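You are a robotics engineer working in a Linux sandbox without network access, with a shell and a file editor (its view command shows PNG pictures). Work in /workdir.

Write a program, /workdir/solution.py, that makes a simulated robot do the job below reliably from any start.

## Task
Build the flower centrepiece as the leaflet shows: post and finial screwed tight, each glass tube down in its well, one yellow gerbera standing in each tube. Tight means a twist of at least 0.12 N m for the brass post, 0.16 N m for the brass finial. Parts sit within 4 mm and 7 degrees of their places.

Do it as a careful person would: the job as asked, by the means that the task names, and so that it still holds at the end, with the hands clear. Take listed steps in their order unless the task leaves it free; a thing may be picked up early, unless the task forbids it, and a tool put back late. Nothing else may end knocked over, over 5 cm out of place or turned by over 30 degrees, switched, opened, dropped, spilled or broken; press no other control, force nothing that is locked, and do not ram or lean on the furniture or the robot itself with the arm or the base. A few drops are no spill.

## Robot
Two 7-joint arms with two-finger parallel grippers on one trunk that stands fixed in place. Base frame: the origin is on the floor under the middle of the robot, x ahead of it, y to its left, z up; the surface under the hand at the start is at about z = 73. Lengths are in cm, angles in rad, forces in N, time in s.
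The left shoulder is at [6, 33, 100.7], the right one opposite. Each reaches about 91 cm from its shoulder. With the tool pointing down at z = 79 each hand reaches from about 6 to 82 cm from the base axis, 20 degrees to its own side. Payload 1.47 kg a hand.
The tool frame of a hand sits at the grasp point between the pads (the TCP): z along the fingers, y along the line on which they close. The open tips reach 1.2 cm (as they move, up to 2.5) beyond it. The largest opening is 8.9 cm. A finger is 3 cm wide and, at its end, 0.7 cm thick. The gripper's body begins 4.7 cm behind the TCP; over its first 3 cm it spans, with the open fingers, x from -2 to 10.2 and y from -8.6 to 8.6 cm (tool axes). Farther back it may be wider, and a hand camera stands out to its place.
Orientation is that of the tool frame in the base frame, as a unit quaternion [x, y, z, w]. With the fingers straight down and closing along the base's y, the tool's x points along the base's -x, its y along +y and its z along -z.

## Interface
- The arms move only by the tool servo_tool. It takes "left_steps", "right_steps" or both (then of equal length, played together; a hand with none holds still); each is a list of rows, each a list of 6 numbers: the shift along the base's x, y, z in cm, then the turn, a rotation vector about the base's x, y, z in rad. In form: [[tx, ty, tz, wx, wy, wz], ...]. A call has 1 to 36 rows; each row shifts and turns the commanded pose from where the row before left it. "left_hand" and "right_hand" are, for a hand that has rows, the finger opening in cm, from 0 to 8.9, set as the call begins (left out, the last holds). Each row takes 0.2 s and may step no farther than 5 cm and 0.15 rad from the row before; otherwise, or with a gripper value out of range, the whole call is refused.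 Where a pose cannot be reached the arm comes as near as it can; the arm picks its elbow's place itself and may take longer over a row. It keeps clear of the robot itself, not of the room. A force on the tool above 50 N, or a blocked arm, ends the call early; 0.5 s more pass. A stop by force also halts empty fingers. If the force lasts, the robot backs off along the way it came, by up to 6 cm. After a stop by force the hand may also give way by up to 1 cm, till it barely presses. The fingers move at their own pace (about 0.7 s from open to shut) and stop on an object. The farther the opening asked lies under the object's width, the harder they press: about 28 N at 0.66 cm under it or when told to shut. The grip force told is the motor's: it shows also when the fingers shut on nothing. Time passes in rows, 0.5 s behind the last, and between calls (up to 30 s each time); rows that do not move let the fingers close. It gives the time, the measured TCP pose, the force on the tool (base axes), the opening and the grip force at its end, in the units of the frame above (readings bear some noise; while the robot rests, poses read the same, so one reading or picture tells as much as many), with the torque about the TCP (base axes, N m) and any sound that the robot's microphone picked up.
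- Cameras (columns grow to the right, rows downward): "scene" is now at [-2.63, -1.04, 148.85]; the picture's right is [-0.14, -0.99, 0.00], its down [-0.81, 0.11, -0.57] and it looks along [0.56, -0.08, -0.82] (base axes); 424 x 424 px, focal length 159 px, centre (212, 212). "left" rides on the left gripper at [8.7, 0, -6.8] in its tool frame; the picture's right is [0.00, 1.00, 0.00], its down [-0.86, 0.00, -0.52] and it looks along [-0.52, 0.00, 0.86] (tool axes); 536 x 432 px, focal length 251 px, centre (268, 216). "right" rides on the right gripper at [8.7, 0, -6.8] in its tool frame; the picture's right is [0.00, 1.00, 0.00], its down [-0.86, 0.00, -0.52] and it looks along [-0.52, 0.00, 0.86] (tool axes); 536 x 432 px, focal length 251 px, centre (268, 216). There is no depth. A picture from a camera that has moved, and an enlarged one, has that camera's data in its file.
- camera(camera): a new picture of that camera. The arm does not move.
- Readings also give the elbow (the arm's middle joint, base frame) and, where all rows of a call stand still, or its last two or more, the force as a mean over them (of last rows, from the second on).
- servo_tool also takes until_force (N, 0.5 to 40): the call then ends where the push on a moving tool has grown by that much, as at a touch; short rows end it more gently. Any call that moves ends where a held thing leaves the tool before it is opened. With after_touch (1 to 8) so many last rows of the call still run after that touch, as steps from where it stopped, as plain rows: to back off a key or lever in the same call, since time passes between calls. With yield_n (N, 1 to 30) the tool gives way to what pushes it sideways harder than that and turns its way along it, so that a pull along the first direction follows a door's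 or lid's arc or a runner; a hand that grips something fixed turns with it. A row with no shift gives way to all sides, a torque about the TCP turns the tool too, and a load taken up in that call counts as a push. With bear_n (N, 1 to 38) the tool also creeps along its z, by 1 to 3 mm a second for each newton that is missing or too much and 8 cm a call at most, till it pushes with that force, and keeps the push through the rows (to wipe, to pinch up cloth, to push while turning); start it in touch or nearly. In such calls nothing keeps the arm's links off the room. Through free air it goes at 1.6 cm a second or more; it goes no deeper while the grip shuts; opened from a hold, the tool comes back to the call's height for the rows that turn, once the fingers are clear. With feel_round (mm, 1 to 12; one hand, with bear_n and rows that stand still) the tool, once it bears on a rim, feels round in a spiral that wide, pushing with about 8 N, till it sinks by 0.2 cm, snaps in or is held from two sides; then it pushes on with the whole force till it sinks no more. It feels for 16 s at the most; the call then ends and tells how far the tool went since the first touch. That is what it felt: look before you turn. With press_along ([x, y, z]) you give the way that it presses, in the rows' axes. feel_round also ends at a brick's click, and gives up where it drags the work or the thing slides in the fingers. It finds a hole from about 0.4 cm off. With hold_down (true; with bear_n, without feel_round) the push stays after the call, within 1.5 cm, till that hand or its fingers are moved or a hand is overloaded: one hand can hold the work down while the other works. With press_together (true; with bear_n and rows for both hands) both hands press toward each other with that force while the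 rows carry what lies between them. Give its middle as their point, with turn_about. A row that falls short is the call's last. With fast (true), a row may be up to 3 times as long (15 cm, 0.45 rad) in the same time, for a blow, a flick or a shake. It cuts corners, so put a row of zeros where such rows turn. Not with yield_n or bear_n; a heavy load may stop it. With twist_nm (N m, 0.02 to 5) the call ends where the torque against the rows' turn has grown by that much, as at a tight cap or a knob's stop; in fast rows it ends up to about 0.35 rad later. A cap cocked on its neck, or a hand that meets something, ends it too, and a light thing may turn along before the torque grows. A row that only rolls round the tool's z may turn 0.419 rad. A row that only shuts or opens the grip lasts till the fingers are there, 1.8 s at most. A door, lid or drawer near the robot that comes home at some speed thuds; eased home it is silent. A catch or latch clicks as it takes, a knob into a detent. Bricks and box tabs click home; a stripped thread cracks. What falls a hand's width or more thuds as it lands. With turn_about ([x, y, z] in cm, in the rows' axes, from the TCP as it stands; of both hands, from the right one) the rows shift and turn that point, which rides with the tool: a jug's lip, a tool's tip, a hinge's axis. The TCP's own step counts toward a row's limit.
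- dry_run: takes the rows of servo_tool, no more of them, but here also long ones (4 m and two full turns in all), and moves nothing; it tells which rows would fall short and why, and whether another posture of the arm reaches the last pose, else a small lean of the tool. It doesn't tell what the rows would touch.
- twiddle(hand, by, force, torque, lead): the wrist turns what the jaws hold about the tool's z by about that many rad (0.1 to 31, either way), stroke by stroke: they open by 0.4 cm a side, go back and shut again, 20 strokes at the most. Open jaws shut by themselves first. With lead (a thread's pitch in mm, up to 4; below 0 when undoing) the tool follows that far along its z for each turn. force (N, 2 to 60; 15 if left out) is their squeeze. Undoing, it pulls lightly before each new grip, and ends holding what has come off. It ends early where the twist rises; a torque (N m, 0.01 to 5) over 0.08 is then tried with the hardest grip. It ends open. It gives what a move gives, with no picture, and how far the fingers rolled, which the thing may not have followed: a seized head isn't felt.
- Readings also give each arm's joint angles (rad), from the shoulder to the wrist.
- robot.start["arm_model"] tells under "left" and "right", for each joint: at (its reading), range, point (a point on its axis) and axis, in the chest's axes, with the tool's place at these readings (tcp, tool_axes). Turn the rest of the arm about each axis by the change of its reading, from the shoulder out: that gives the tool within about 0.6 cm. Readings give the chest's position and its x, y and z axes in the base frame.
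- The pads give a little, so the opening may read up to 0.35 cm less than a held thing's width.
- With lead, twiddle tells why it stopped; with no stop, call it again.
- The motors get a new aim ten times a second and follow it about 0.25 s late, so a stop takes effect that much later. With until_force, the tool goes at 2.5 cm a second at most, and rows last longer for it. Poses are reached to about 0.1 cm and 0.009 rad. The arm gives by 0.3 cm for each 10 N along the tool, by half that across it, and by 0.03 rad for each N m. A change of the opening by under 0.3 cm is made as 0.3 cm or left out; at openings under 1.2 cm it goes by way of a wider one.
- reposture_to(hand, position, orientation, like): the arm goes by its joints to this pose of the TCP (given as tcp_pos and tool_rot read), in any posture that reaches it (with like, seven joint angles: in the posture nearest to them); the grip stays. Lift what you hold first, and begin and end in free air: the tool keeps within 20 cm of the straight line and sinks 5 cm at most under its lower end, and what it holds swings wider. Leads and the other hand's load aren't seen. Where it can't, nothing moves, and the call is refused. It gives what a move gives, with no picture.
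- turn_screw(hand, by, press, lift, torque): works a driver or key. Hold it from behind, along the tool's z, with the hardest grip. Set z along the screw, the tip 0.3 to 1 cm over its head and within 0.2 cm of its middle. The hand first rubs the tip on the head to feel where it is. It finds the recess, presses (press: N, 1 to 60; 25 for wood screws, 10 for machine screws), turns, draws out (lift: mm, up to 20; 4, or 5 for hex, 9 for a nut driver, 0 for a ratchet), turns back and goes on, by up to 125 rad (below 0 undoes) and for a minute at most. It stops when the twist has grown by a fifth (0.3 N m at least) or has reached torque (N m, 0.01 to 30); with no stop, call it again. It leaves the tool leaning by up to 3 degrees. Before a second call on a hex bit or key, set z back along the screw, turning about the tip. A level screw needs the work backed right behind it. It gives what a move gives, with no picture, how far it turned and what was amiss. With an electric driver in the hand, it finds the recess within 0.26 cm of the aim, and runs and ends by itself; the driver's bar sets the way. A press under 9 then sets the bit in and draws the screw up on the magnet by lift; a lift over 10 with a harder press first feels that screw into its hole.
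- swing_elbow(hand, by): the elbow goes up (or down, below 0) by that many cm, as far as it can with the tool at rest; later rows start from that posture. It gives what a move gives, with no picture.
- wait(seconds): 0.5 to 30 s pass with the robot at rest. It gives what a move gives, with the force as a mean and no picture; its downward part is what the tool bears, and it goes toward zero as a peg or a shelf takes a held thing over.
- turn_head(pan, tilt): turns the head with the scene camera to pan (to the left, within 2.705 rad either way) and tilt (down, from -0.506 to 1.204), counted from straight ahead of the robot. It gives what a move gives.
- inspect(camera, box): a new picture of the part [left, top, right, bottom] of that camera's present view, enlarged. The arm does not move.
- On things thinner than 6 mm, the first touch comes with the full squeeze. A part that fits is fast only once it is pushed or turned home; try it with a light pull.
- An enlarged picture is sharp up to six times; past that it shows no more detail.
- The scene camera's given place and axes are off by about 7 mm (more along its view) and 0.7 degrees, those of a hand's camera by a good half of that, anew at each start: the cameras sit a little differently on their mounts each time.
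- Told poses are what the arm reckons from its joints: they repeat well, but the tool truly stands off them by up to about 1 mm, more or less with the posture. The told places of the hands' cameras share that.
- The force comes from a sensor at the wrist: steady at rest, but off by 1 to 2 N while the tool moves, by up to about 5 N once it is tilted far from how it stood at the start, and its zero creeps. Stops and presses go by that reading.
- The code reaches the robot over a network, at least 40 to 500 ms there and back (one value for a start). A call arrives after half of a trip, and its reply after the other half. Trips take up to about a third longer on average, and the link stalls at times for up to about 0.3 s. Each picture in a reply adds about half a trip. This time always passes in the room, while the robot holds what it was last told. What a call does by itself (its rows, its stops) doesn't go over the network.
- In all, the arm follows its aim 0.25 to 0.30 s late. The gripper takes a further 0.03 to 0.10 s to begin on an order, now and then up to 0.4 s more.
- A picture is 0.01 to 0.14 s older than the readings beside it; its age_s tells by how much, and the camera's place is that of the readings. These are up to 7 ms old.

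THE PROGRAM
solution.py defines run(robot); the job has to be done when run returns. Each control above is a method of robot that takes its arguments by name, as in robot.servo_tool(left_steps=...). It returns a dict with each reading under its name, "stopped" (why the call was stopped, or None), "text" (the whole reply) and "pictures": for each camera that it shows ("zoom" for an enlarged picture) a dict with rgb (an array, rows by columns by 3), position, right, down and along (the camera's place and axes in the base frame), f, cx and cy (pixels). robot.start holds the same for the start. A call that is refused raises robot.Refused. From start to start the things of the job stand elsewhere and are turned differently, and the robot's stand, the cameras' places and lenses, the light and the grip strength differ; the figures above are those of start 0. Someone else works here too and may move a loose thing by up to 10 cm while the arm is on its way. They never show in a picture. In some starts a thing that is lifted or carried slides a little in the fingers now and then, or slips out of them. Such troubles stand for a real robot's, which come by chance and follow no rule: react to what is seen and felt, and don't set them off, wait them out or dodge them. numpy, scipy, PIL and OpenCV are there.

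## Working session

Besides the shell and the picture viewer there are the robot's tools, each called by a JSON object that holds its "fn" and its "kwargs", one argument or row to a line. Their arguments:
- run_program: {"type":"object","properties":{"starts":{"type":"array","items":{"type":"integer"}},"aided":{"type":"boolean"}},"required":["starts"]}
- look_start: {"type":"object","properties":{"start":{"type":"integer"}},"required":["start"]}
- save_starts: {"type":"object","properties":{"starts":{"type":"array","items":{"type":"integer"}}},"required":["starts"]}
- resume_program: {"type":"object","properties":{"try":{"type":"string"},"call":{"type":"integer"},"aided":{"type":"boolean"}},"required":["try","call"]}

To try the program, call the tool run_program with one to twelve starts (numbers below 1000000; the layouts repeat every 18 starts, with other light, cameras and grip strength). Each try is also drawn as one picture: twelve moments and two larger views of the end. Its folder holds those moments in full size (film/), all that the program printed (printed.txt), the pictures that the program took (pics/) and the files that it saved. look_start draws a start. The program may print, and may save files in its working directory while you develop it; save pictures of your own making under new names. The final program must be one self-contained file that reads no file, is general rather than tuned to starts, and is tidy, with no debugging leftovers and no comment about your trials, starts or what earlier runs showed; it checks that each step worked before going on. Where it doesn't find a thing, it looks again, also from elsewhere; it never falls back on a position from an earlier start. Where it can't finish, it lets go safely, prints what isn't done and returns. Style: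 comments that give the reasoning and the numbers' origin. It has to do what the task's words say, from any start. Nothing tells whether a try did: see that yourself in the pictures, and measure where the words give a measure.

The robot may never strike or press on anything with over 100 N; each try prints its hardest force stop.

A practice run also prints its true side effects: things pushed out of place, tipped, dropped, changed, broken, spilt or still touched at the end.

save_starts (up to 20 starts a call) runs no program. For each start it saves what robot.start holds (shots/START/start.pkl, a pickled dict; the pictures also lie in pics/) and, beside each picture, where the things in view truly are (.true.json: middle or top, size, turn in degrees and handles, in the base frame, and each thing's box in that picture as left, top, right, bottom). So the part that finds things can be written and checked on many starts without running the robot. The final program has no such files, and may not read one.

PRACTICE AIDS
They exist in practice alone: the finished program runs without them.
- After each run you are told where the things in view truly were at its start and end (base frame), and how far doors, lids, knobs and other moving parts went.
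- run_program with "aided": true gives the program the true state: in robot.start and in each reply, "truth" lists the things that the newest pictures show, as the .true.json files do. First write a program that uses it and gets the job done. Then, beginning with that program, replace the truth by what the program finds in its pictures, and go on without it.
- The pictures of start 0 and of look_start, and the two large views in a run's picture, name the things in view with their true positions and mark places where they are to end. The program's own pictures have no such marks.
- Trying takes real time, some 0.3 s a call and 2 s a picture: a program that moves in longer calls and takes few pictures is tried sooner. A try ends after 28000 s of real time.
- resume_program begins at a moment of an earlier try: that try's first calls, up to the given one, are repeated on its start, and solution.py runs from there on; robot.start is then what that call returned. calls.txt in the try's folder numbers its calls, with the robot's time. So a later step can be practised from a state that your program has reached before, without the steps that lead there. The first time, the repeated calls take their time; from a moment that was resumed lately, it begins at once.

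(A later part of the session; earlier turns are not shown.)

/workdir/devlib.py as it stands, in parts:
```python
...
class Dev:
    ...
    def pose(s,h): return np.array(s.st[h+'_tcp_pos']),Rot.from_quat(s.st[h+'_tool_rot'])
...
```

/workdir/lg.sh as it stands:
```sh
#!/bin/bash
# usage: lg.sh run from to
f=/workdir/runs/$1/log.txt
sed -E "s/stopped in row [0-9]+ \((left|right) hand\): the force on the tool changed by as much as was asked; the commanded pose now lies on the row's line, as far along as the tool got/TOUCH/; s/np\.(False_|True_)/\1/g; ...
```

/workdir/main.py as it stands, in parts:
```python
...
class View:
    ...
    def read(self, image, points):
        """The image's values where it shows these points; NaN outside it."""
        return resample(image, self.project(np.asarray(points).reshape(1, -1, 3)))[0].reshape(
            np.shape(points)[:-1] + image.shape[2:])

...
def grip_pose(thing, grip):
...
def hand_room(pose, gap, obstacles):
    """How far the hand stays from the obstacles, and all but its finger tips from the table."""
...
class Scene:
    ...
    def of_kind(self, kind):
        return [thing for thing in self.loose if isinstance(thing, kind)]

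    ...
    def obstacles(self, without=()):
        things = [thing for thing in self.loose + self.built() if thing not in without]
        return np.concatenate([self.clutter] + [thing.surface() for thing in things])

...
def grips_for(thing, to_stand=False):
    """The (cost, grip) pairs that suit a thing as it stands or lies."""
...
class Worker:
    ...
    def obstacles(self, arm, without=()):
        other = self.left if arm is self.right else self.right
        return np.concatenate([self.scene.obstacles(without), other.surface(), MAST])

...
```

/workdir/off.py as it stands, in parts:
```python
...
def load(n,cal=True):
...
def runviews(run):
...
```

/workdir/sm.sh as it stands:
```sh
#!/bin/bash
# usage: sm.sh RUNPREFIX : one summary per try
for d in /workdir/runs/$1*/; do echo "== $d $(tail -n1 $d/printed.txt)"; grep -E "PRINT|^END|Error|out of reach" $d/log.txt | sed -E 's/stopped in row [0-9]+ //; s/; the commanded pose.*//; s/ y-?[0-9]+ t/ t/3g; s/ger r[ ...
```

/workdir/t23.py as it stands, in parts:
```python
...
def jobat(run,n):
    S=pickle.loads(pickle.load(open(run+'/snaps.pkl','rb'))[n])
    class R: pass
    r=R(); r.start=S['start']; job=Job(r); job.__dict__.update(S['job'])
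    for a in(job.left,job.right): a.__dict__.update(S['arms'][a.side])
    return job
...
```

```bash
cd /workdir; cat src/p4*.py src/p5*.py; ls runs/067_start112 runs/067_start112/film
```

```text
# --- The parts ----------------------------------------------------------------

class Turned:
    """A part that is round about an axis, which runs from its base to its top."""

    slope = 0.0  # of its axis, when it lies on the table
    stereo = [1.0, 1.0, 0.5, 0.2, 0.1]  # its freedom when pictures from several places are to tell height and tilt too

    def __init__(self, base, axis=UP):
        self.base, self.axis = np.array(base, float), unit(np.array(axis, float))

    @classmethod
    def resting(cls, spot, axis):
        """The part with its middle over a spot and its lowest point at that spot's height."""
        thing = cls(spot - axis * cls.length / 2, axis)
        return cls(thing.base + (spot[2] - thing.lowest()) * UP, axis)

    @classmethod
    def lying(cls, spot, way):
        """The part on its side over a spot, with its top end toward a heading."""
        return cls.resting(spot, unit(heading(way) + cls.slope * UP))

    def at(self, height):
        return self.base + height * self.axis

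    def lowest(self):
        return min(body[:, 2].min() for body in self.bodies())

    def end_for_end(self):
        return type(self)(self.at(self.length), -self.axis)

    @property
    def middle(self):
        return self.at(self.length / 2)

    @property
    def upright(self):
        return self.axis[2] > 0.97

    @property
    def on_its_head(self):
        return self.axis[2] < -0.9

    @property
    def propped(self):
        """Whether it rests on something else than the bare table, so that its height and tilt are not known."""
        return self.lowest() > TABLE + 0.3 or 0.04 < abs(self.axis[2]) < 0.998

    def sight(self):
        """The middle and the radius of what a close look should show."""
        return self.middle, self.length / 2 + 1.5

    def bodies(self):
        return [turned(self.base, self.axis, outline) for outline in self.outlines]

    def shape(self):
        return [(body, YELLOWER) for body in self.bodies()]

    def surface(self):
        """Points all over the part, for keeping clear of it."""
        rings = []
        for outline in self.outlines:
            radii, heights = np.array(outline).T
            for height in np.linspace(heights[0], heights[-1], int(np.ptp(heights) / 0.8) + 2):
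                radius = np.interp(height, heights, radii)
                rings.append(circle(self.at(height), radius, self.axis, int(radius * 8) + 2))
        return np.concatenate(rings)

    def freedom(self):
        """How far a fit may shift the part in x, y and z, swing it and tilt it (rad).

        One picture tells little of the distance, so the height and the tilt are held.
        """
        return [1.0, 1.0, 0.005, 0.001 if self.upright else 0.3, 0.001]

    def varied(self, change):
        side = unit(np.cross(UP if abs(self.axis[2]) < 0.9 else heading(0.0), self.axis))
        axis = unit(self.axis + change[3] * side + change[4] * np.cross(self.axis, side))
        return type(self)(self.middle + change[:3] - axis * self.length / 2, axis)


class Post(Turned):
    name, length, radius = "post", POST_LENGTH, POST_R
    outlines = (((POST_R, 0.0), (POST_R, POST_BODY)), ((STUD_R, POST_BODY), (STUD_R, POST_LENGTH)))


class Finial(Turned):
    name, length, radius = "finial", FINIAL_HEIGHT, FINIAL_R
    outlines = (FINIAL_OUTLINE,)

    def freedom(self):
        """A fallen finial may lean on something."""
        return super().freedom() if self.upright else [1.0, 1.0, 0.05, 0.3, 0.1]


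class Tube(Turned):
    name, length, radius = "tube", TUBE_LENGTH, TUBE_R
    outlines = (((TUBE_R, 0.0), (TUBE_R, TUBE_LENGTH)),)

    def shape(self):
        """From above a standing tube is a dark ring; a lying one shows faint sides."""
        if not self.upright:
            return [(self.bodies()[0], None)]
        return [(circle(self.at(TUBE_LENGTH), TUBE_R), DARKER), (circle(self.at(TUBE_LENGTH), TUBE_BORE_R), -DARKER)]

    def sight(self):
        return (self.at(TUBE_LENGTH), 3.0) if self.upright else super().sight()

    def freedom(self):
        """The sharp rim does tell its height: the tube may stand on the table, in the stand or in a well."""
        return [1.0, 1.0, 0.4, 0.001, 0.001] if self.upright else super().freedom()


class Flower(Turned):
    name, length, radius = "flower", FLOWER_LENGTH, STEM_R
    upright, propped = False, True  # it can neither stand by itself nor lie flat
    slope = (HEAD_R - STEM_R) / HEAD_AT
    outlines = (((STEM_R, 0.0), (STEM_R, STEM_LENGTH)),
                ((STEM_R, STEM_LENGTH), (1.2, HEAD_AT - 0.1), (HEAD_R, HEAD_AT), (HEAD_R, FLOWER_LENGTH)))

    @property
    def lean(self):
        return np.degrees(np.arccos(self.axis[2]))

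    def stem(self):
        return np.linspace(self.base, self.at(STEM_LENGTH), 50)

    def gaps_to(self, other):
        """For each point of the stem: how far off in the plan the other stem is, and which point of it is nearest."""
        return KDTree(other.stem()[:, :2]).query(self.stem()[:, :2])

    def lies_under(self, other):
        gaps, nearest = self.gaps_to(other)
        closest = gaps.argmin()
        return gaps[closest] < 2 * STEM_R and other.stem()[nearest[closest], 2] > self.stem()[closest, 2]

    def shape(self, length=STEM_LENGTH):
        """The stem, and its end once more: that short edge alone tells the place along it."""
        return [(turned(self.base, self.axis, ((STEM_R, 0.0), (STEM_R, end))), GREENER) for end in (length, 1.0)]


class Holder:
    """The holder; its first ring lies at the given angle, before the tilt to its axis."""

    name, radius, upright = "holder", HUB_R, True
    stereo = [1.0, 1.0, 0.5, 8.0, 0.1, 0.1]

    def __init__(self, base, angle, axis=UP):
        self.base = self.middle = np.array(base, float)
        self.angle, self.axis = float(angle), unit(axis)
        self.propped = self.base[2] > TABLE + 0.3

    def at(self, height):
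        return self.base + height * self.axis

    def rings(self, height):
        return self.at(height) + five_places(np.zeros(3), self.angle) @ tilting(self.axis).T

    def lowest(self):
        return self.rings(0.0)[:, 2].min()

    def sight(self):
        return self.base, WELL_CIRCLE + RING_OUT + 1.0

    def shape(self):
        outline = ((RING_OUT, 0.0), (RING_OUT, RING_HEIGHT))
        return [(turned(ring, self.axis, outline), DARKER) for ring in self.rings(0.0)]

    def surface(self):
        rings = self.rings(RING_HEIGHT)
        return np.concatenate([circle(ring, RING_OUT, self.axis, 16) for ring in rings]
                              + [np.linspace(self.at(RING_HEIGHT), ring, 8) for ring in rings]
                              + [circle(self.at(HUB_HEIGHT), HUB_R, self.axis, 12)])

    def freedom(self):
        return [1.0, 1.0, 0.03, 8.0, 0.001, 0.001]

    def varied(self, change):
        return Holder(self.base + change[:3], self.angle + change[3], self.axis + [*change[4:], 0.0])


class Foot:
    """The foot, its first well at the given angle.  Once the holder is on, twist is how far it is turned from that."""

    name = "foot"

    def __init__(self, base, angle, twist=None):
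        self.base, self.angle, self.twist = np.array(base, float), float(angle), twist

    def wells(self, z):
        return five_places(at_height(self.base, z), self.angle)

    def lowest(self):
        return TABLE

    def seated(self, kind):
        """The post or the finial as it stands on its stud before it is screwed down."""
        return kind(at_height(self.base, FOOT_STUD_TOP - POST_SLIDE if kind is Post else STUD_TOP - FINIAL_SLIDE))

    def holder(self):
        return Holder(at_height(self.base, POST_TOP), self.angle + self.twist)

    def tube(self, index):
        """A tube as it stands in a well, led by its ring."""
        well = self.wells(WELL_BOTTOM)[index]
        return Tube(well, self.holder().rings(RING_HEIGHT / 2)[index] - well)

    def flower(self, index):
        """A flower as it stands in a tube, leaning outward and so away from the others."""
        tube, outward = self.tube(index), heading(self.angle + 72.0 * index)
        return Flower(tube.at(TUBE_FLOOR), tube.axis + np.radians(FLOWER_LEAN) * outward)

    def shape(self):
        """The top's rim, the five wells under their chamfers, and the rings over them."""
        return ([(circle(at_height(self.base, FOOT_TOP), FOOT_R, count=120), WARMER)]
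                + [(circle(well, WELL_R), None) for well in self.wells(FOOT_TOP - 0.15)]
                + ([] if self.twist is None else self.holder().shape()))

    def freedom(self):
        return [1.0, 1.0, 0.03, 8.0, 4.0]

    def varied(self, change):
        twist = None if self.twist is None else self.twist + change[4]
        return Foot(self.base + change[:3], self.angle + change[3], twist)

    def surface(self):
        top = at_height(self.base, FOOT_TOP)
        return np.concatenate([circle(top, radius, count=int(radius * 8)) for radius in np.arange(1.5, FOOT_R + 0.1)]
                              + [[at_height(top, FOOT_STUD_TOP)]])


def refine(thing, views, reaches=(0.6, 0.3, 0.15), stereo=False):
    """The thing as these pictures show it, and the share of each of its outlines that they bear out."""
    spread = thing.stereo if stereo else thing.freedom()
    change, shares = fit(views, lambda trial: thing.varied(trial).shape(), np.zeros(len(spread)), spread, reaches)
    return thing.varied(change), shares.mean(0)


def best_views(views, point, count=4):
    """Those of the pictures that show a point most nearly from above."""
    ranked = sorted(views, key=lambda view: -view.steepness(*point))
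    return list(itertools.islice((view for view in ranked if view.shows(point)), count))


# --- Finding the parts --------------------------------------------------------

SEARCH_LOW, SEARCH_HIGH = (20.0, -75.0), (92.0, 50.0)  # the top that the hands can reach


def round_edges(plan, views, z, radius):
    """Per cell: how well the pictures show an edge running round it at this height and radius."""
    votes, seen = sum(np.array(ring_votes(plan, *edges(plan, view, z, 0.3), radius, 0.15)) for view in views)
    return votes / (seen + 0.5)


def find_foot(views, ring_z=FOOT_TOP, ring_r=WELL_R):
    """The foot: a big round edge with five small ones inside, its wells or the holder's rings."""
    plan = Plan(SEARCH_LOW, SEARCH_HIGH, 0.2)
    five, angle = five_fold(plan, round_edges(plan, views, ring_z, ring_r))
    # The foot scores 0.3 to 0.6 here, and nothing else above 0.2.
    for cell in plan.peaks(np.minimum(round_edges(plan, views, FOOT_TOP, FOOT_R), 2 * five), 0.2, FOOT_R):
        return Foot(plan.point(cell, TABLE), angle[cell])
    return None


def find_holder(views, foot):
    """The holder as five dark rings: flat on the table, or else each at a height of its own."""
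    plan = Plan(SEARCH_LOW, SEARCH_HIGH, 0.2)
    for levels in (np.array([TABLE]), np.arange(TABLE, POST_TOP + 3.0, 0.6)):
        votes = np.array([round_edges(plan, views, z + RING_HEIGHT / 2, RING_OUT) for z in levels])
        # A tilt draws the rings closer together in the plan.
        five, angle = five_fold(plan, ndimage.maximum_filter(votes.max(0), 1 if len(levels) == 1 else 3))
        for cell in plan.peaks(five, 0.25, 2.0)[:5]:  # on the table it scores 0.5 to 0.6, and nothing else above 0.2
            holder = Holder(plan.point(cell, TABLE), angle[cell])
            rings = holder.rings(0.0) - holder.base
            near = ndimage.maximum_filter(votes, (1, 3, 3))[(slice(None), *plan.index(holder.rings(0.0)))]
            weights = near.max(0).clip(0.01)[:, None] ** 2
            slope_x, slope_y, z = np.linalg.lstsq(np.c_[rings[:, :2], np.ones(5)] * weights,
                                                  levels[near.argmax(0), None] * weights, rcond=None)[0][:, 0]
            holder = Holder(at_height(holder.base, z), holder.angle, np.array([-slope_x, -slope_y, 1.0]))
            holder, shares = refine(holder, best_views(views, holder.base), stereo=len(levels) > 1)
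            note("holder", holder.base.round(2), holder.axis.round(2), five[cell].round(2), shares.round(2))
            wells = apart(holder.base, foot.base) < 1.0 and holder.base[2] < FOOT_TOP + 0.5
            if np.median(shares) > 0.5 and not wells:
                return holder
    return None


def find_standing_tubes(views):
    """Likely tubes with their scores, best first: dark rings that line up at the height of a rim."""
    plan = Plan(SEARCH_LOW, SEARCH_HIGH, 0.1)
    score = np.zeros(plan.x.shape)
    for z in (TABLE + TUBE_LENGTH, TABLE + TUBE_LENGTH + 0.5):  # on the table, or in the wooden stand
        total = weight = 0
        for view in views:
            votes, seen = ring_votes(plan, *dark_lines(plan, view, z), (TUBE_R + TUBE_BORE_R) / 2, 0.1)
            # A rim is dark only from above.  The root lets no single picture carry the vote.
            steep = np.clip((view.steepness(plan.x, plan.y, z) - 0.72) / 0.2, 0, 1)
            total, weight = total + steep * np.sqrt(np.maximum(votes * seen, 0)), weight + steep * seen
        score = np.maximum(score, (total / (weight + 0.35)) ** 2)
    return [(Tube(plan.point(cell, TABLE)), score[cell]) for cell in plan.peaks(score, 0.2, 2 * TUBE_R - 0.2)]


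def find_lying_tubes(views, table):
    """Likely lying tubes, best first: two faint parallel edges, between which the glass greys the table's blue."""
    plan = Plan(SEARCH_LOW, SEARCH_HIGH, 0.15)
    field = redness = weight = 0
    for view in views:
        one, seen = edges(plan, view, TABLE + TUBE_R, 0.1)
        steep = np.clip(view.steepness(plan.x, plan.y, TABLE) - 0.7, 0, 1) * seen
        red = np.clip(view.lay(view.tones(), plan, TABLE + TUBE_R)[..., 0], -0.3, 0.1)
        field, redness, weight = field + one * steep, redness + np.nan_to_num(red) * steep, weight + steep
    field, redness = field / (weight + 0.1), redness / (weight + 1e-6)
    clear = redness < table[0] / 4
    x, y = plan.offsets(TUBE_LENGTH / 2 + 1.0)
    score, angle = np.zeros(plan.x.shape), np.zeros(plan.x.shape)
    for turn in np.arange(0.0, 180.0, 6.0):
        cos, sin = heading(turn)[:2]
        along, across = x * cos + y * sin, y * cos - x * sin

        def strip(image, side, width, ends=(-TUBE_LENGTH / 2, TUBE_LENGTH / 2)):
            kernel = (np.abs(across - side) < width / 2) & (along > min(ends)) & (along < max(ends))
            return correlate(image, kernel / kernel.sum())

        lengthwise = -(field * np.exp(-2j * np.radians(turn))).real
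        votes = np.array([strip(lengthwise, side, 0.6, (0.0, end))
                          for side in (-1.15, 1.15) for end in (-TUBE_LENGTH / 2, TUBE_LENGTH / 2)])
        votes = (votes.min(0) + votes.mean(0)) / 2 * (votes.min(0) > 0.03) * strip(clear, 0.0, 2.0) ** 3
        inside, beside = (np.minimum(strip(redness, -side, 0.8), strip(redness, side, 0.8)) for side in (0.5, 2.2))
        votes *= np.clip((inside - beside) / 0.02, 0.2, 1.0)
        angle[votes > score] = turn
        score = np.maximum(score, votes)
    return [(Tube(plan.point(cell, TABLE + TUBE_R) - TUBE_LENGTH / 2 * heading(angle[cell]), heading(angle[cell])),
             score[cell]) for cell in plan.peaks(score, 0.12, 4.0)]


def gloom(tube, view):
    """How much darker than the table a lying tube looks behind its top end, seen from beyond that end.

    Behind the open end the glass is clear, under 0.15; behind the closed end it is dark, over 0.35.
    """
    brightness, side = view.tones()[..., 2].copy(), np.cross(UP, tube.axis)
    middles = np.linspace(tube.at(TUBE_LENGTH - 3.5), tube.at(TUBE_LENGTH - 1.5), 10)[:, None]
    inside, beside = (view.read(brightness, middles + np.array(offsets)[:, None] * side)
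                      for offsets in (np.linspace(-1.0, 1.0, 21), (-1.9, -1.7, 1.7, 1.9)))
    return np.nanmedian(beside) - np.nanpercentile(inside, 25)


class Volume:
    """The space over the table, with the colours that the survey's pictures give each voxel.

    A voxel that all pictures show as gold or green lies in a thing of that
    colour; one through which some picture shows the table is empty.
    """

    def __init__(self, views, table):
        self.plan = Plan(SEARCH_LOW, SEARCH_HIGH, 0.3)
        self.levels = np.arange(TABLE + 0.2, TABLE + 13.0, 0.4)
        counts = np.zeros((len(self.levels), *self.plan.x.shape, 4), np.float32)
        for view in views:
            tones = view.tones()
            bare = (np.linalg.norm(tones[..., :2] - table[:2], axis=-1) < 0.085) & (tones[..., 2] > table[2] - 0.9)
            masks = np.dstack([is_gold(tones), is_green(tones), bare, np.isfinite(tones[..., 0])]).astype(np.float32)
            for count, z in zip(counts, self.levels):
                count += np.nan_to_num(view.lay(masks, self.plan, z))
        gold, green, self.bare, self.seen = np.moveaxis(counts, -1, 0)
        self.gold = (gold > 0.7 * self.seen) & (self.seen > 1.5)
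        self.green = (green > 0.55 * self.seen) & (self.seen > 1.5)

    def points(self, mask):
        level, row, column = np.nonzero(mask)
        return np.c_[self.plan.x[row, column], self.plan.y[row, column], self.levels[level]]

    def blobs(self, mask, least):
        """The points of each lump that has enough voxels."""
        labels, count = ndimage.label(ndimage.binary_dilation(mask), np.ones((3, 3, 3)))
        points = self.points(mask)
        lumps = (points[labels[mask] == label] for label in range(1, count + 1))
        return [lump for lump in lumps if len(lump) >= least]

    def ground(self, things):
        """Maps of the bare table and of the height of all that is not one of these things."""
        plan = self.plan
        bare = self.bare[0] > 0.9
        heights = np.cumprod(self.bare < 0.9, axis=0).sum(0) * 0.4
        heights[heights > 12.5] = 27.0  # taller than the volume: as tall as a leaflet

        # The table reaches as far as its colour does.  What hides its far part is a leaflet,
        # which leans back by 36 degrees.
        body = ndimage.binary_opening(bare, np.ones((5, 5)))
        labels, _ = ndimage.label(body)
        body = labels == np.bincount(labels[body]).argmax()
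        across = body.sum(0) * plan.cell > 8.0
        near = np.percentile(np.where(body, plan.x, np.inf).min(0)[across], 20)
        on_table = (plan.x > near + 0.6) & ndimage.binary_erosion(across, iterations=3)[None]
        far = ndimage.grey_closing(np.where(body, plan.x, 0.0).max(0), 45)  # straight on behind what lies against it
        heights = np.where(plan.x > far, np.minimum((plan.x - far) * 1.4, 27.0), heights) * on_table
        for thing in things:
            footprint = np.ones(plan.x.shape, bool)
            points = thing.surface()
            footprint[plan.index(points[points[:, 2] < thing.lowest() + 2.2])] = False
            under = ndimage.distance_transform_edt(footprint) * plan.cell < 1.0
            heights[under] = np.minimum(heights[under], max(thing.lowest() - TABLE - 0.5, 0.0))
        return bare & on_table, ndimage.grey_opening(heights, (3, 3))


def principal(points):
    """The middle of a lump, its long direction, and its extent along that."""
    centre = points.mean(0)
    direction = np.linalg.svd(points - centre, full_matrices=False)[2][0]
    along = (points - centre) @ direction
    return centre + direction * (along.max() + along.min()) / 2, direction, float(np.ptp(along))


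def along_line(points, origin, direction, width):
    """Which of the points lie near a line, and how far along it they are."""
    along = (points - origin) @ direction
    return np.linalg.norm(points - origin - along[:, None] * direction, axis=1) < width, along


def fullest_stretch(points, origin, direction, width):
    """Which of the points lie near a line, on that stretch of a stem's length where the most do."""
    near, along = along_line(points, origin, direction, width)
    if not near.any():
        return near
    starts = np.sort(along[near])
    start = starts[np.argmax(np.searchsorted(starts, starts + STEM_LENGTH) - np.arange(len(starts)))]
    return near & (along > start - 0.2) & (along < start + STEM_LENGTH + 0.2)


def straight_runs(points, least):
    """The straight runs among the points, fullest first.  They may cross each other, and have gaps."""
    chance = np.random.default_rng(0)
    while len(points) >= least:
        ones, others = chance.choice(points, (2, 4000))
        span = np.linalg.norm(others - ones, axis=1)
        tried = np.nonzero((span > 3.0) & (span < STEM_LENGTH))[0][:400]
        stretches = (fullest_stretch(points, ones[k], unit(others[k] - ones[k]), 0.6) for k in tried)
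        near = max(stretches, key=np.sum, default=0)
        if np.sum(near) < least:
            return
        near |= fullest_stretch(points, *principal(points[near])[:2], 0.9)
        yield points[near]
        points = points[~near]


def find_flowers(views, volume, foot):
    """The loose flowers: straight green runs that point at a gold lump, the head."""
    fits, gold = [], volume.points(volume.gold)
    for run in itertools.islice(straight_runs(volume.points(volume.green), 30), 20):
        centre, direction, length = principal(run)
        for axis in (direction, -direction):  # another flower's head may lie at the stem's other end
            near, along = along_line(gold, centre, axis, 2.0)
            petals = along[near & (along > length / 2 - 2.0) & (along < HEAD_AT + 2.0 - length / 2)]
            if length > 6.0 and len(petals) >= 15:
                guess = Flower(centre + (np.median(petals) - HEAD_AT) * axis, axis)
                fits.append(refine(guess, best_views(views, centre), (1.0, 0.6, 0.3, 0.15), stereo=True))
    flowers = []
    for flower, shares in sorted(fits, key=lambda fitted: -fitted[1].sum()):
        # Where few pictures show a stem, its green is drawn out along their rays, and a poor double fits beside it.
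        double = any(np.median(flower.gaps_to(one)[0]) < (0.5 if shares[0] > 0.8 else 2.2) for one in flowers)
        if shares[0] > 0.45 and not double:
            flowers.append(flower)
    return [flower for flower in flowers
            if flower.axis[2] < 0.97 or min(apart(flower.at(8.0), well) for well in foot.wells(0.0)) > TUBE_R]


def has_flower(tube, views):
    """Whether a head shows over a tube: a dark heart amid petals, yellow or bleached by glare."""
    top = tube.at(TUBE_FLOOR + HEART_AT - 0.2)
    plan = Plan(top - 5.0, top + 5.0, 0.1)
    radii = np.hypot(*plan.offsets(2.3))
    ring, heart = (radii > 1.0) & (radii < 2.3), radii < 0.4
    # A stem that leans as far as its tube allows has its head 1.9 cm off the middle.
    near = np.hypot(plan.x - top[0], plan.y - top[1]) < 2.3
    scores = []
    for view in best_views(views, top, 3):
        redness, yellowness, brightness = np.moveaxis(view.lay(view.tones(), plan, top[2]), -1, 0)
        glare = view.lay(view.rgb[..., 0].astype(np.float32), plan, top[2]) > 235
        petals = correlate(((yellowness > 0.4) | glare) & (redness > -0.15), ring / ring.sum())
        contrast = correlate(np.nan_to_num(brightness, nan=4.0), ring / ring.sum() - heart / heart.sum())
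        brown = correlate(redness + yellowness > 0.25, heart / heart.sum())  # unlike the black holder
        scores.append((petals * brown * np.clip(contrast / 0.3, 0, 1))[near].max())
    note("head", np.round(scores, 2))
    return bool(scores) and np.median(scores) > 0.65  # a head scores over 0.9, an empty tube under 0.4


def leaning_flower(tube, views):
    """The flower in a tube, from its heart and the free part of its stem; None if the pictures do not bear it out."""
    for view in views:  # laying each picture onto the rim takes out the error in its hand's place
        shift, shares = fit([view], lambda trial: Tube(tube.base + [*trial, 0.0], tube.axis).shape(),
                            [0.0, 0.0], [0.2, 0.2], (0.4, 0.2, 0.12))
        if shares.mean() > 0.4:
            view.told_place = view.told_place - [*shift, 0.0]

    def standing(values):
        """Its end is somewhere on the tube's floor, and its stem rests on the rim toward some heading."""
        base = tube.at(TUBE_FLOOR) + [*values[:2], 0.0]
        return Flower(base, tube.at(TUBE_LENGTH) + (TUBE_BORE_R - STEM_R) * heading(values[2]) - base)

    def shape(values):
        flower = standing(values)
        return [(circle(flower.at(HEART_AT), HEART_R, flower.axis), DARKER),
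                (turned(flower.base, flower.axis, ((STEM_R, 9.0), (STEM_R, 13.0))), GREENER)]

    fits = [fit(views, shape, [*(-0.3 * heading(way)[:2]), way], [0.7, 0.7, 60.0], (0.8, 0.4, 0.2, 0.12))
            for way in np.arange(0.0, 360.0, 60.0)]
    values, shares = max(fits, key=lambda fitted: (fitted[1] @ [3.0, 1.0]).sum())
    note("lean", round(standing(values).lean, 1), values.round(2), standing(values).middle.round(2), shares.round(2).ravel())
    return standing(values) if shares[:, 0].max() > 0.6 else None


def finial_attitudes(spot):
    """The ways a finial can rest: upright, on its head, on its band, or on the band's edge and one of its ends."""
    axes = [heading(way) * np.cos(rise) + UP * np.sin(rise)
            for rise in np.radians([0.0, 21.0, -44.0]) for way in np.arange(0.0, 360.0, 30.0)]
    return [Finial.resting(spot, axis) for axis in [UP, -UP] + axes]


def best_fit(guesses, views):
    """The one of these guesses that the pictures bear out best, refined, and its share of matched outline."""
    best = (guesses[0], 0.0)
    for guess in guesses:
        thing, shares = refine(guess, views)
        best = max(best, (thing, shares.mean()), key=lambda fitted: fitted[1])
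        if best[1] > 0.9:
            break
    return best


def is_there(part, views):
    """Whether the pictures show a brass part at just this place."""
    found, shares = refine(part, best_views(views, part.base))
    return shares[0] > 0.35 and apart(found.base, part.base) < 0.4  # it matches by 0.65, a bare stud by under 0.2


def find_brass(views, volume, flowers, foot):
    """The loose post and finial, each as the gold lump and attitude that fits it best."""
    best = {}
    for lump in volume.blobs(volume.gold, 60):
        centre, direction, length = principal(lump * [1, 1, 0])
        taken = [foot.base] + [flower.at(HEAD_AT) for flower in flowers]
        if length > 10.0 or lump[:, 2].min() > TABLE + 3.5 or any(apart(centre, point) < 1.2 for point in taken):
            continue
        floor = FOOT_TOP if apart(centre, foot.base) < FOOT_R else TABLE
        spot = at_height(lump.mean(0), floor)
        if length > 4.2:
            guesses = [Post(spot + POST_R * UP - way * POST_BODY / 2, way) for way in (direction, -direction)]
        else:
            guesses = [Post(spot)] + finial_attitudes(spot)[:14]
        thing, share = best_fit(guesses, best_views(views, spot))
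        if share > best.get(thing.name, (0.45, None))[0]:
            best[thing.name] = (share, thing)
    return {name: thing for name, (_, thing) in best.items()}
runs/067_start112:
calls.txt
film
film.png
log.txt
pics
printed.txt
snaps.pkl
solution.py
views.pkl

runs/067_start112/film:
00_0s.png
01_34s.png
02_58s.png
03_93s.png
04_163s.png
05_238s.png
06_294s.png
07_430s.png
08_648s.png
09_842s.png
10_935s.png
11_1034s.png
```

```bash
cd /workdir; cat > t35.py <<'E'
from t23 import *
ims=[]
for run,n,v in (('067_start112',610,129),('067_start115',485,95)):
    job=jobat('runs/'+run,n); sc=job.scene
    get,D=runviews(run); ims.append(cv2.resize(get(v).rgb[:,:,::-1],(500,500)))
    th=sc.of_kind(Holder)[0]; print(th.base,th.axis,th.angle)
    arm=job.right; ob=job.obstacles(arm,[th])
    out=[]
    for c,g in grips_for(th):
        p=grip_pose(th,g); r=hand_room(p,g.opening,ob)
        out.append((round(r,2),g.turn,g.lean))
    print(sorted(out)[::-1][:6])
    c=sc.clutter; k=(abs(c[:,0]-th.base[0])<10)&(abs(c[:,1]-th.base[1])<10)
    xs=np.unique(c[k,0].round(1)); 
    for y in np.unique(c[k,1].round(1)):
        print('%6.1f'%y,' '.join('%3.1f'%(max(c[k&(abs(c[:,0]-x)<.1)&(abs(c[:,1]-y)<.1),2],default=73)-73) for x in xs))
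    print('      ',' '.join('%3d'%x for x in xs))
get,D=runviews('067_start117')
cv2.imwrite('view/a.png',np.hstack(ims))
E
python3 t35.py
```

```text
[ 50.889 -29.419  74.435] [ 0.122 -0.193  0.974] 54.780933816686144
[(np.float64(0.0), np.float64(165.0), 6.0), (np.float64(0.0), np.float64(165.0), 0.0), (np.float64(0.0), np.float64(150.0), 6.0), (np.float64(0.0), np.float64(150.0), 0.0), (np.float64(0.0), np.float64(135.0), 6.0), (np.float64(0.0), np.float64(135.0), 0.0)]
 -30.0 0.8 1.2 1.2 1.2 0.8 0.8 0.8 0.0 0.0 0.0 0.0 0.0 0.0 0.0 0.0 0.0 0.0 0.0 0.0 0.0 0.8 1.2
 -29.1 2.0 2.4 2.4 2.0 2.0 2.0 2.4 3.6 3.6 0.0 0.0 0.0 0.0 3.2 3.2 2.8 0.0 0.0 0.0 1.6 2.0 2.0
 -28.2 2.8 3.2 3.2 2.8 2.8 2.8 3.2 4.8 4.8 4.4 0.0 0.0 0.0 4.0 4.0 3.6 3.2 3.2 2.8 2.8 2.8 2.8
 -27.3 3.2 3.6 3.6 3.2 3.2 3.2 3.6 4.8 4.8 4.4 3.2 3.2 0.0 4.0 4.0 3.6 3.6 3.2 3.2 3.2 3.2 3.2
 -26.4 2.8 2.8 2.8 2.8 2.8 2.8 3.6 4.0 4.0 3.2 2.8 2.8 2.0 3.2 0.0 0.0 0.0 2.8 2.8 2.8 2.8 2.8
 -25.5 1.2 1.6 1.6 1.2 1.2 1.2 1.6 2.4 2.8 1.6 1.6 1.6 1.2 1.6 0.0 0.0 0.0 0.0 1.2 1.2 1.2 1.6
        41  42  43  44  45  46  47  47  48  49  50  51  52  53  54  55  56  56  57  58  59  60
[ 63.795 -42.635  74.685] [-0.053 -0.248  0.967] 6.411138230226865
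[(np.float64(0.0), np.float64(165.0), 6.0), (np.float64(0.0), np.float64(165.0), 0.0), (np.float64(0.0), np.float64(150.0), 6.0), (np.float64(0.0), np.float64(150.0), 0.0), (np.float64(0.0), np.float64(135.0), 6.0), (np.float64(0.0), np.float64(135.0), 0.0)]
 -43.5 0.0 0.0 0.0 0.4 0.4 0.8 1.2 1.6 1.6 0.0 0.0 0.0 0.0 1.2 2.0 0.0 0.0 0.0
 -42.6 2.0 2.0 1.6 1.6 0.8 0.8 1.2 2.4 2.4 0.0 0.0 0.0 0.0 0.0 3.2 2.8 0.0 0.4
 -41.7 2.8 2.8 2.4 1.6 0.0 0.0 0.0 3.6 3.6 0.0 0.0 5.2 4.8 4.0 4.0 4.0 2.8 1.2
 -40.8 3.6 3.6 3.6 0.0 0.0 0.0 0.0 4.4 5.6 6.0 6.4 6.0 5.2 5.2 4.8 4.8 3.6 1.6
 -39.9 4.4 4.4 4.4 4.4 4.4 4.4 4.4 4.8 5.6 6.0 6.4 6.0 5.2 5.2 4.8 4.4 3.6 1.6
 -39.0 4.4 4.4 4.4 4.4 3.6 3.6 4.0 3.2 2.8 2.4 2.4 2.0 2.0 1.6 1.2 0.0 0.0 0.0
 -38.1 1.6 1.2 1.2 0.8 0.0 0.0 0.0 0.0 0.0 0.0 0.0 0.0 0.0 0.0 0.0 0.0 0.0 0.0
        54  55  56  56  57  58  59  60  61  62  63  64  65  65  66  67  68  69
```

View /workdir/view/a.png

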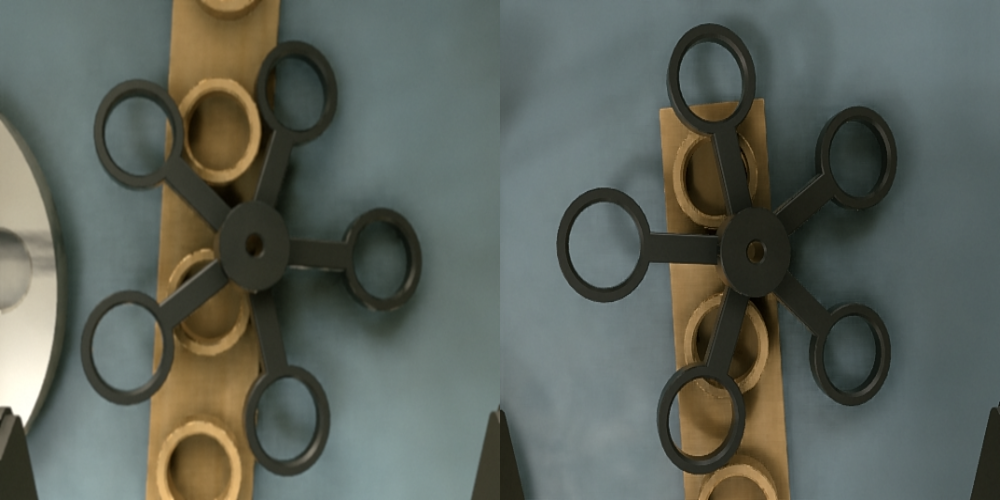

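```bash
cd /workdir; cat > t35.py <<'E'
from t23 import *
get,D=runviews('067_start117')
ims=[]
for v in (236,237,238,239,240,241,242,243,244,257,262,264):
    V=get(v); ims.append(cv2.resize(V.rgb[:,:,::-1],(400,330)))
cv2.imwrite('view/a.png',np.vstack([np.hstack(ims[i:i+4]) for i in (0,4,8)]))
E
python3 t35.py; grep -i stand shots/3/*.true.json shots/3/pics/*scene*.true.json 2>/dev/null | head -2 | cut -c1-300; python3 - <<'E'
import json,glob
f=sorted(glob.glob('/workdir/shots/*/**/*scene*.true.json',recursive=True))[0]
for t in json.load(open(f)):
    if 'stand' in t['name'] or 'rest' in t['name'] or 'leaf' in t['name']: print(t)
E
```

```text
shots/3/pics/000_scene.true.json:{"time_s": 0.0, "things": [{"name": "marble foot", "centre": [50.3, -12.3, 74.5], "size": [17.0, 17.0, 3.1], "yaw": 1.0, "tilt": 0, "foot_top_z": [73.0, 76.1], "box": [190, 190, 226, 220]}, {"name": "five-ring tube holder", "centre": [58.5, -41.3, 73.8], "size": [14.Traceback (most recent call last):
  File "<stdin>", line 4, in <module>
TypeError: string indices must be integers, not 'str'
```

View /workdir/view/a.png

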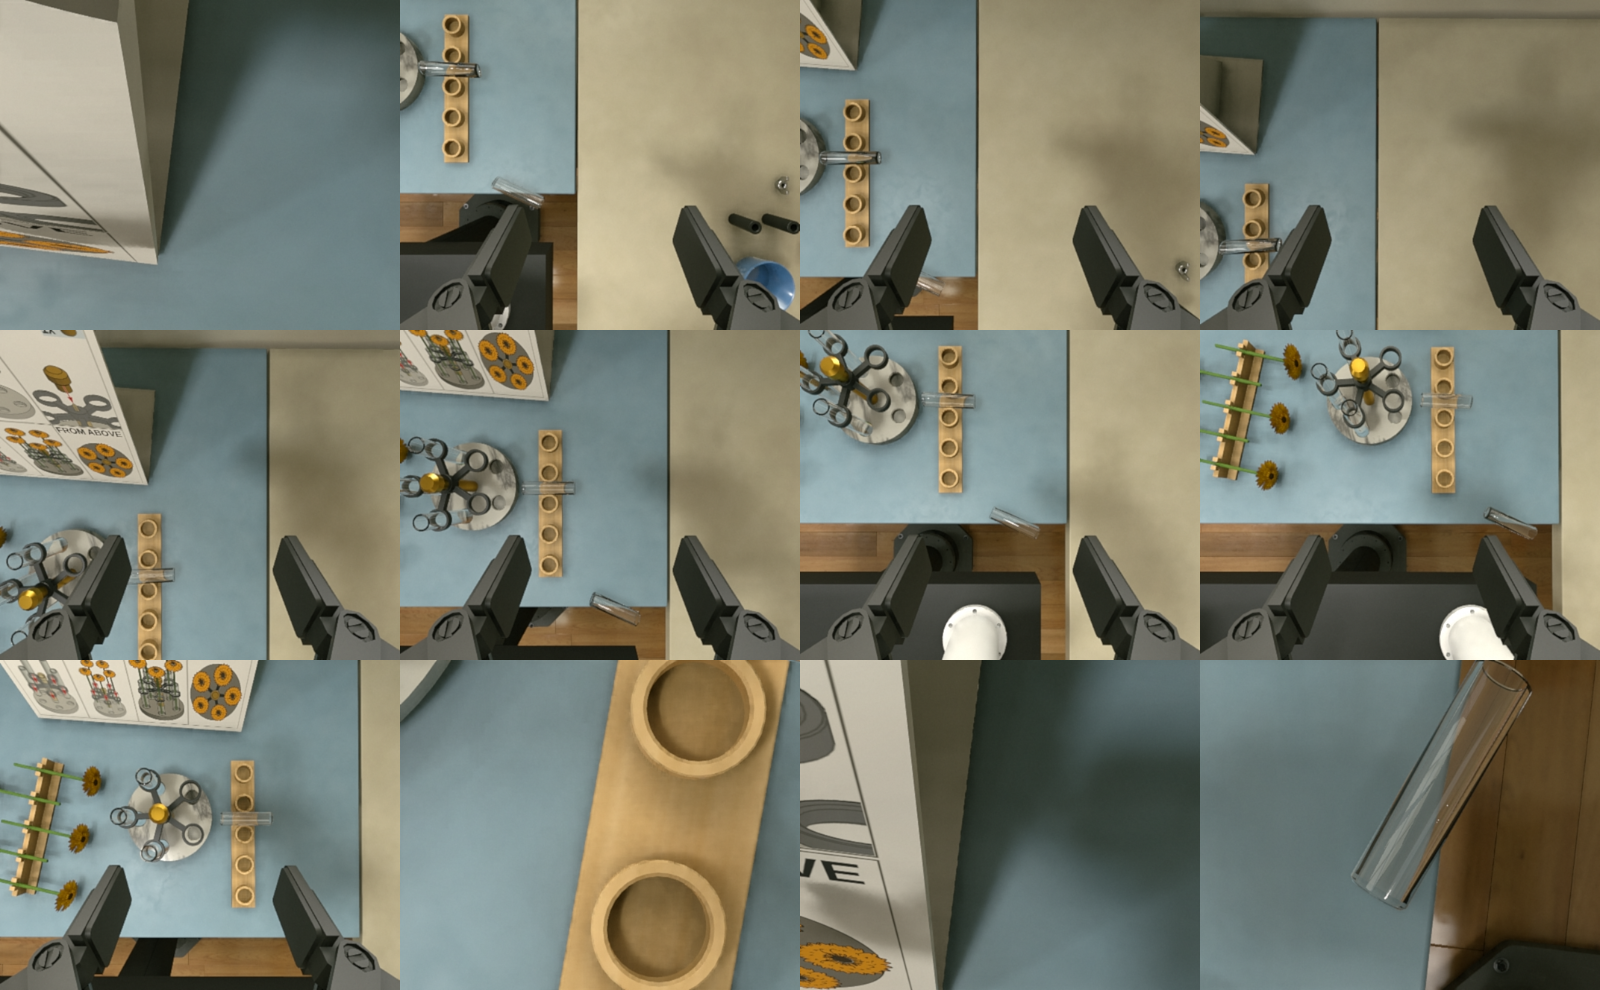

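```bash
cd /workdir; python3 - <<'E'
import glob,re,numpy as np
rows=[]
for f in sorted(glob.glob('runs/0[3-6]*/log.txt')):
    L=open(f).read().split('\n')
    last=None
    for l in L:
        m=re.search(r'confirm \[(.*?)\] False ([\d.]+)',l)
        if m: last=float(m[2])
        m=re.search(r'ends \[(.*?)\] \[.*?\] \[(.*)\] TRUE \[(.*?)\].*tilt (\d+)',l)
        if m and last is not None:
            p=np.array(m[1].split(),float); t=np.array(m[3].split(','),float)
            g=[float(x) for x in re.findall(r'(?<![a-z\d])-?\d+\.\d+(?:e-?\d+)?',m[2])]
            rows.append((bool(np.linalg.norm((p-t)[:2])<2.5 and int(m[4])>45),last,np.round(g,2).tolist(),f[5:17],p[:2].tolist()))
for r in sorted(rows): 
    if r[0] and r[1]>0.72: continue
    print(r)
print(sum(r[0] for r in rows))
E
W=170 ./lg.sh 067_start113 | grep -A60 "DROP flower" | grep -E "STEP|PRINT|DROP|lean|again|plant|stem|grip flower" | head -50; W=400 ./sm.sh 067_start113
```

```text
(False, 0.42, [0.22, 0.03], '035_start55/', [36.5, -46.1])
(False, 0.42, [0.22, 0.13], '035_start55/', [40.2, -46.2])
(False, 0.42, [0.47, 0.25], '067_start117', [74.5, -29.1])
(False, 0.42, [0.48, 0.25], '067_start117', [74.3, -29.0])
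(False, 0.42, [0.52, 0.25], '067_start117', [74.3, -29.1])
(False, 0.43, [0.17, 0.22], '067_start112', [37.4, -51.3])
(False, 0.43, [0.2, 0.15], '035_start55/', [42.9, -46.1])
(False, 0.43, [0.4, 0.25], '067_start117', [75.4, -29.0])
(False, 0.44, [0.22, 0.0], '035_start55/', [39.1, -46.2])
(False, 0.45, [0.25, 0.09], '042_start44/', [85.6, -2.3])
(False, 0.46, [0.1, 0.15], '067_start112', [34.8, -51.2])
(False, 0.46, [0.22, 0.05], '035_start55/', [36.9, -46.1])
(False, 0.46, [0.22, 0.25], '035_start55/', [40.9, -46.1])
(False, 0.48, [0.52, 0.25], '067_start117', [75.8, -29.1])
(False, 0.49, [0.5, 0.25], '067_start117', [76.4, -29.2])
(False, 0.5, [0.26, 0.2], '067_start117', [26.7, 0.5])
(False, 0.5, [0.34, 0.25], '067_start112', [75.3, -41.9])
(False, 0.5, [0.49, 0.25], '067_start117', [76.6, -29.2])
(False, 0.52, [0.0, -0.13], '035_start55/', [69.2, -46.2])
(False, 0.54, [0.26, 0.2], '067_start117', [26.7, 0.7])
(False, 0.55, [0.25, 0.26], '042_start44/', [89.0, -46.9])
(True, 0.46, [0.39, 0.13], '065_start88/', [69.3, -21.9])
(True, 0.5, [0.37, 0.02], '066_start88/', [69.3, -21.9])
(True, 0.6, [0.49, 0.11], '053_start66/', [45.4, -54.1])
(True, 0.65, [0.05, 0.96], '054_start100', [36.1, -24.9])
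(True, 0.69, [0.08, 0.93], '054_start82/', [36.1, -24.9])
(True, 0.69, [0.25, 0.64], '061_start88/', [67.6, -10.7])
27
#739 v126 DROP flower [ 55. 12.9 85.6 -89.6 -8.5 0. ] 
#742 v126 PRINT Setback: the flower slipped out of the fingers. 
#806 v144 STEP flower 1 
#828 v149 grip flower [ 11.9 1.6 0. -17.75 0. 2.6 0. ] 
#844 v151 stem [0. 0. 0.] [[0. 0.]] est [60.17 -9.24 94.94] TRUE [60.2, -9.1, 94.8] yaw -60.0 tilt 0 z [86.6, 103.0]
#844 v151 PRINT Setback: the stem is not to be seen under the left hand. 
#912 v169 STEP flower 1 
#918 v171 grip flower [12.1 1.6 0. -8.82 12. 2.6 0. ] 
#936 v173 stem [ 0.04 -0.19 0. ] [[0.96 0.85]] est [60.21 -9.18 94.86] TRUE [60.2, -9.0, 94.7] yaw -104.0 tilt 1 z [86.4, 102.9]
#940 v173 plant [0.03 0.01 0.32] [ 60.2 -7.8 86.7 -90. 81.1 0. ] [ 2.2 -2.3 1.9] est [60.24 -9.15 82.87] TRUE [60.2, -9.1, 82.6] yaw -104.0 tilt 0 z [74.4, 90.8]
#949 v175 lean 3.0 [ 0.28 0.32 20.28] [60.88 -8.7 82.54] [0.98 0.81 0.98 0.88] TRUE [60.7, -9.0, 82.6] yaw -105.0 tilt 4 z [74.2, 91.0]
#954 v176 STEP flower 2 
#960 v178 grip flower [ 11.9 1.6 0. -17.82 0. 2.6 0. ] 
#979 v180 stem [ 0.14 -0.1 -0. ] [[0.96 0.83]] est [ 54.08 -12.56 100.92] TRUE [54.0, -12.4, 100.8] yaw -60.0 tilt 0 z [92.6, 109.0]
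#985 v180 plant [0.05 0. 0.24] [ 53.3 -11.3 86.7 -60. 72.2 0. ] [ 2.2 -3. 1. ] est [ 54.09 -12.58 82.89] TRUE [54.1, -12.5, 82.6] yaw -61.0 tilt 1 z [74.4, 90.8]
#994 v182 lean 5.2 [ 0.4 0.16 275.43] [ 54.34 -13.15 82.52] [1. 0.81 0.98 0.46] TRUE [54.1, -13.2, 82.6] yaw -61.0 tilt 5 z [74.1, 91.1]
#999 v183 STEP flower 3 
#1005 v185 grip flower [ 11.9 1.6 0. -17.91 0. 2.6 0. ] 
#1022 v187 stem [ 0.03 -0.19 0. ] [[0.96 0.85]] est [ 58.87 -2.28 100.98] TRUE [58.7, -2.2, 100.8] yaw -20.0 tilt 0 z [92.6, 109.0]
#1028 v187 plant [0.01 0. 0.23] [ 57.5 -1.8 86.7 -20. 72.2 0. ] [ 1.6 -3.3 3.1] est [58.87 -2.25 82.82] TRUE [58.9, -2.2, 82.6] yaw -20.0 tilt 0 z [74.4, 90.8]
#1037 v189 lean 6.5 [ 0.27 0.11 135.28] [58.32 -1.67 82.5 ] [0.98 0.5 0.98 0.79] TRUE [58.4, -2.0, 82.5] yaw -19.0 tilt 7 z [74.0, 91.1]
#1037 v189 again 0.0 0.0 11.9 [ 56.4 -1.2 86.6 -20. 73.1 -0. ] [ 57.5 -1.7 86.9 -20. 66.7 0. ] 
#1045 v189 plant [-0.01 -0.01 0.11] [ 57.5 -1.7 86.9 -20. 66.7 0. ] [ 1.5 -2.9 3.1] est [58.86 -2.26 82.67] TRUE [59.0, -2.3, 82.6] yaw -19.0 tilt 0 z [74.4, 90.8]
#1054 v191 lean 7.7 [-0.21 -0.48 56.15] [59. -1.69 82.48] [0.98 0.56 1. 0.88] TRUE [59.0, -2.0, 82.5] yaw -18.0 tilt 8 z [74.0, 91.1]
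#1054 v191 again 0.0 0.0 11.9 [ 57.4 -1.6 86.8 -20. 67.6 -0. ] [ 57.5 -1.7 86.9 -20. 67.5 0. ] 
== /workdir/runs/067_start113/ calls 1183 pictures 211 time 2072 cpu 154
#284 t513 v43 PRINT Setback: the holder slipped out of the fingers. 
#591 t1150 v93 PRINT Setback: the tube slipped out of the fingers. 
#742 t1372 v126 PRINT Setback: the flower slipped out of the fingers. 
#844 t1556 v151 PRINT Setback: the stem is not to be seen under the left hand. 
#1183 t2072 v211 PRINT Not done: a flower upright (it leans by 8 degrees). 
END fin r0.0 z83.3 y120 t0; pos r0.0 z78.9 y74 t0; hol r0.6 z81.1 t0; T T T T T foo r0.0 z74.5 t0; g6; g5; g3; g4; g8;
```

```bash
cd /workdir; W=170 ./lg.sh 067_start113 1054 1100 | grep -E "STEP|PRINT|DROP|lean|again|plant|stem|grip flower"; python3 - <<'E'
import glob,re,numpy as np,collections
# planting statistics: final lean per planting, by attempt number and by hand's way relative to outward
A=collections.defaultdict(list)
for f in sorted(glob.glob('runs/0[5-6]*/log.txt')):
    k=0; pose=None
    for l in open(f):
        if 'STEP' in l: k=0
        m=re.search(r' plant \[(.*?)\] \[(.*?)\]',l)
        if m: pose=np.array(m[2].split(),float); dz=float(m[1].split()[2])
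        m=re.search(r' lean ([\d.]+) ',l)
        if m and pose is not None:
            A[k].append((float(m[1]),pose[3],pose[4],dz,f[5:17])); k+=1
for k in A:
    v=np.array([a[0] for a in A[k]]); print(k,len(v),'>6:',(v>6).sum(),'>7:',(v>7).sum())
v=np.array([a[:4] for a in A[0]])
for y in np.unique(v[:,1]//20): 
    s=v[v[:,1]//20==y]; print(y*20,len(s),(s[:,0]>6).mean().round(2),s[:,0].mean().round(1))
print([a for a in A[2]+A[3]])
E
```

```text
#1054 v191 lean 7.7 [-0.21 -0.48 56.15] [59. -1.69 82.48] [0.98 0.56 1. 0.88] TRUE [59.0, -2.0, 82.5] yaw -18.0 tilt 8 z [74.0, 91.1]
#1054 v191 again 0.0 0.0 11.9 [ 57.4 -1.6 86.8 -20. 67.6 -0. ] [ 57.5 -1.7 86.9 -20. 67.5 0. ] 
#1062 v191 plant [ 0.02 -0.03 0.01] [ 57.5 -1.7 86.9 -20. 67.5 0. ] [ 2. -3.3 0.5] est [58.87 -2.28 82.66] TRUE [59.0, -2.3, 82.7] yaw -16.0 tilt 0 z [74.5, 90.9]
#1071 v193 lean 8.2 [ 0.12 -0.47 92.98] [58.69 -1.59 82.47] [0.98 0.4 1. 0.88] TRUE [58.7, -1.9, 82.5] yaw -18.0 tilt 8 z [73.8, 91.2]
#1071 v193 again 0.0 0.0 11.9 [ 56.9 -1.4 86.7 -20. 68.4 -0. ] [ 57.5 -1.8 87. -20. 63.8 0. ] 
#1079 v193 plant [ 0.03 -0.05 0.03] [ 57.5 -1.8 87. -20. 63.8 0. ] [ 1.5 -3.2 2.5] est [58.9 -2.3 82.67] TRUE [58.9, -2.3, 82.6] yaw -17.0 tilt 0 z [74.4, 90.8]
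#1088 v195 lean 7.9 [-0.72 -0.23 14.54] [59.16 -1.99 82.47] [0.98 0.69 0.98 0.88] TRUE [59.2, -2.2, 82.5] yaw -18.0 tilt 8 z [73.8, 91.2]
#1093 v196 STEP flower 4 
#1099 v198 grip flower [ 11.9 1.6 0. -17.79 0. 2.6 0. ] 
0 204 >6: 29 >7: 20
1 26 >6: 14 >7: 10
2 14 >6: 13 >7: 9
3 1 >6: 1 >7: 1
-240.0 1 0.0 4.6
-220.0 1 1.0 7.3
-100.0 2 0.0 3.7
-80.0 19 0.32 5.8
-60.0 25 0.2 4.7
-40.0 125 0.12 4.7
-20.0 16 0.12 4.7
0.0 2 0.0 4.6
100.0 1 0.0 4.8
120.0 7 0.0 3.8
140.0 4 0.0 4.7
160.0 1 0.0 5.3
[(4.9, np.float64(-210.0), np.float64(-72.6), -0.02, '051_start59/'), (6.3, np.float64(-40.0), np.float64(77.1), 0.02, '053_start66/'), (6.2, np.float64(-45.0), np.float64(78.9), 0.03, '053_start69/'), (7.7, np.float64(-35.0), np.float64(62.8), 0.01, '054_start102'), (11.2, np.float64(-65.0), np.float64(86.6), -0.05, '054_start80/'), (7.0, np.float64(-40.0), np.float64(63.4), -0.01, '054_start80/'), (11.3, np.float64(-30.0), np.float64(82.3), -0.05, '054_start80/'), (9.9, np.float64(-35.0), np.float64(71.8), 0.08, '054_start80/'), (8.6, np.float64(-25.0), np.float64(70.4), 0.23, '055_start80/'), (10.0, np.float64(-70.0), np.float64(86.2), 0.12, '055_start80/'), (6.6, np.float64(-40.0), np.float64(63.9), 0.03, '055_start80/'), (8.4, np.float64(-30.0), np.float64(82.1), -0.09, '055_start80/'), (7.7, np.float64(-35.0), np.float64(72.5), -0.01, '055_start80/'), (8.2, np.float64(-20.0), np.float64(67.5), 0.01, '067_start113'), (7.9, np.float64(-20.0), np.float64(63.8), 0.03, '067_start113')]
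```

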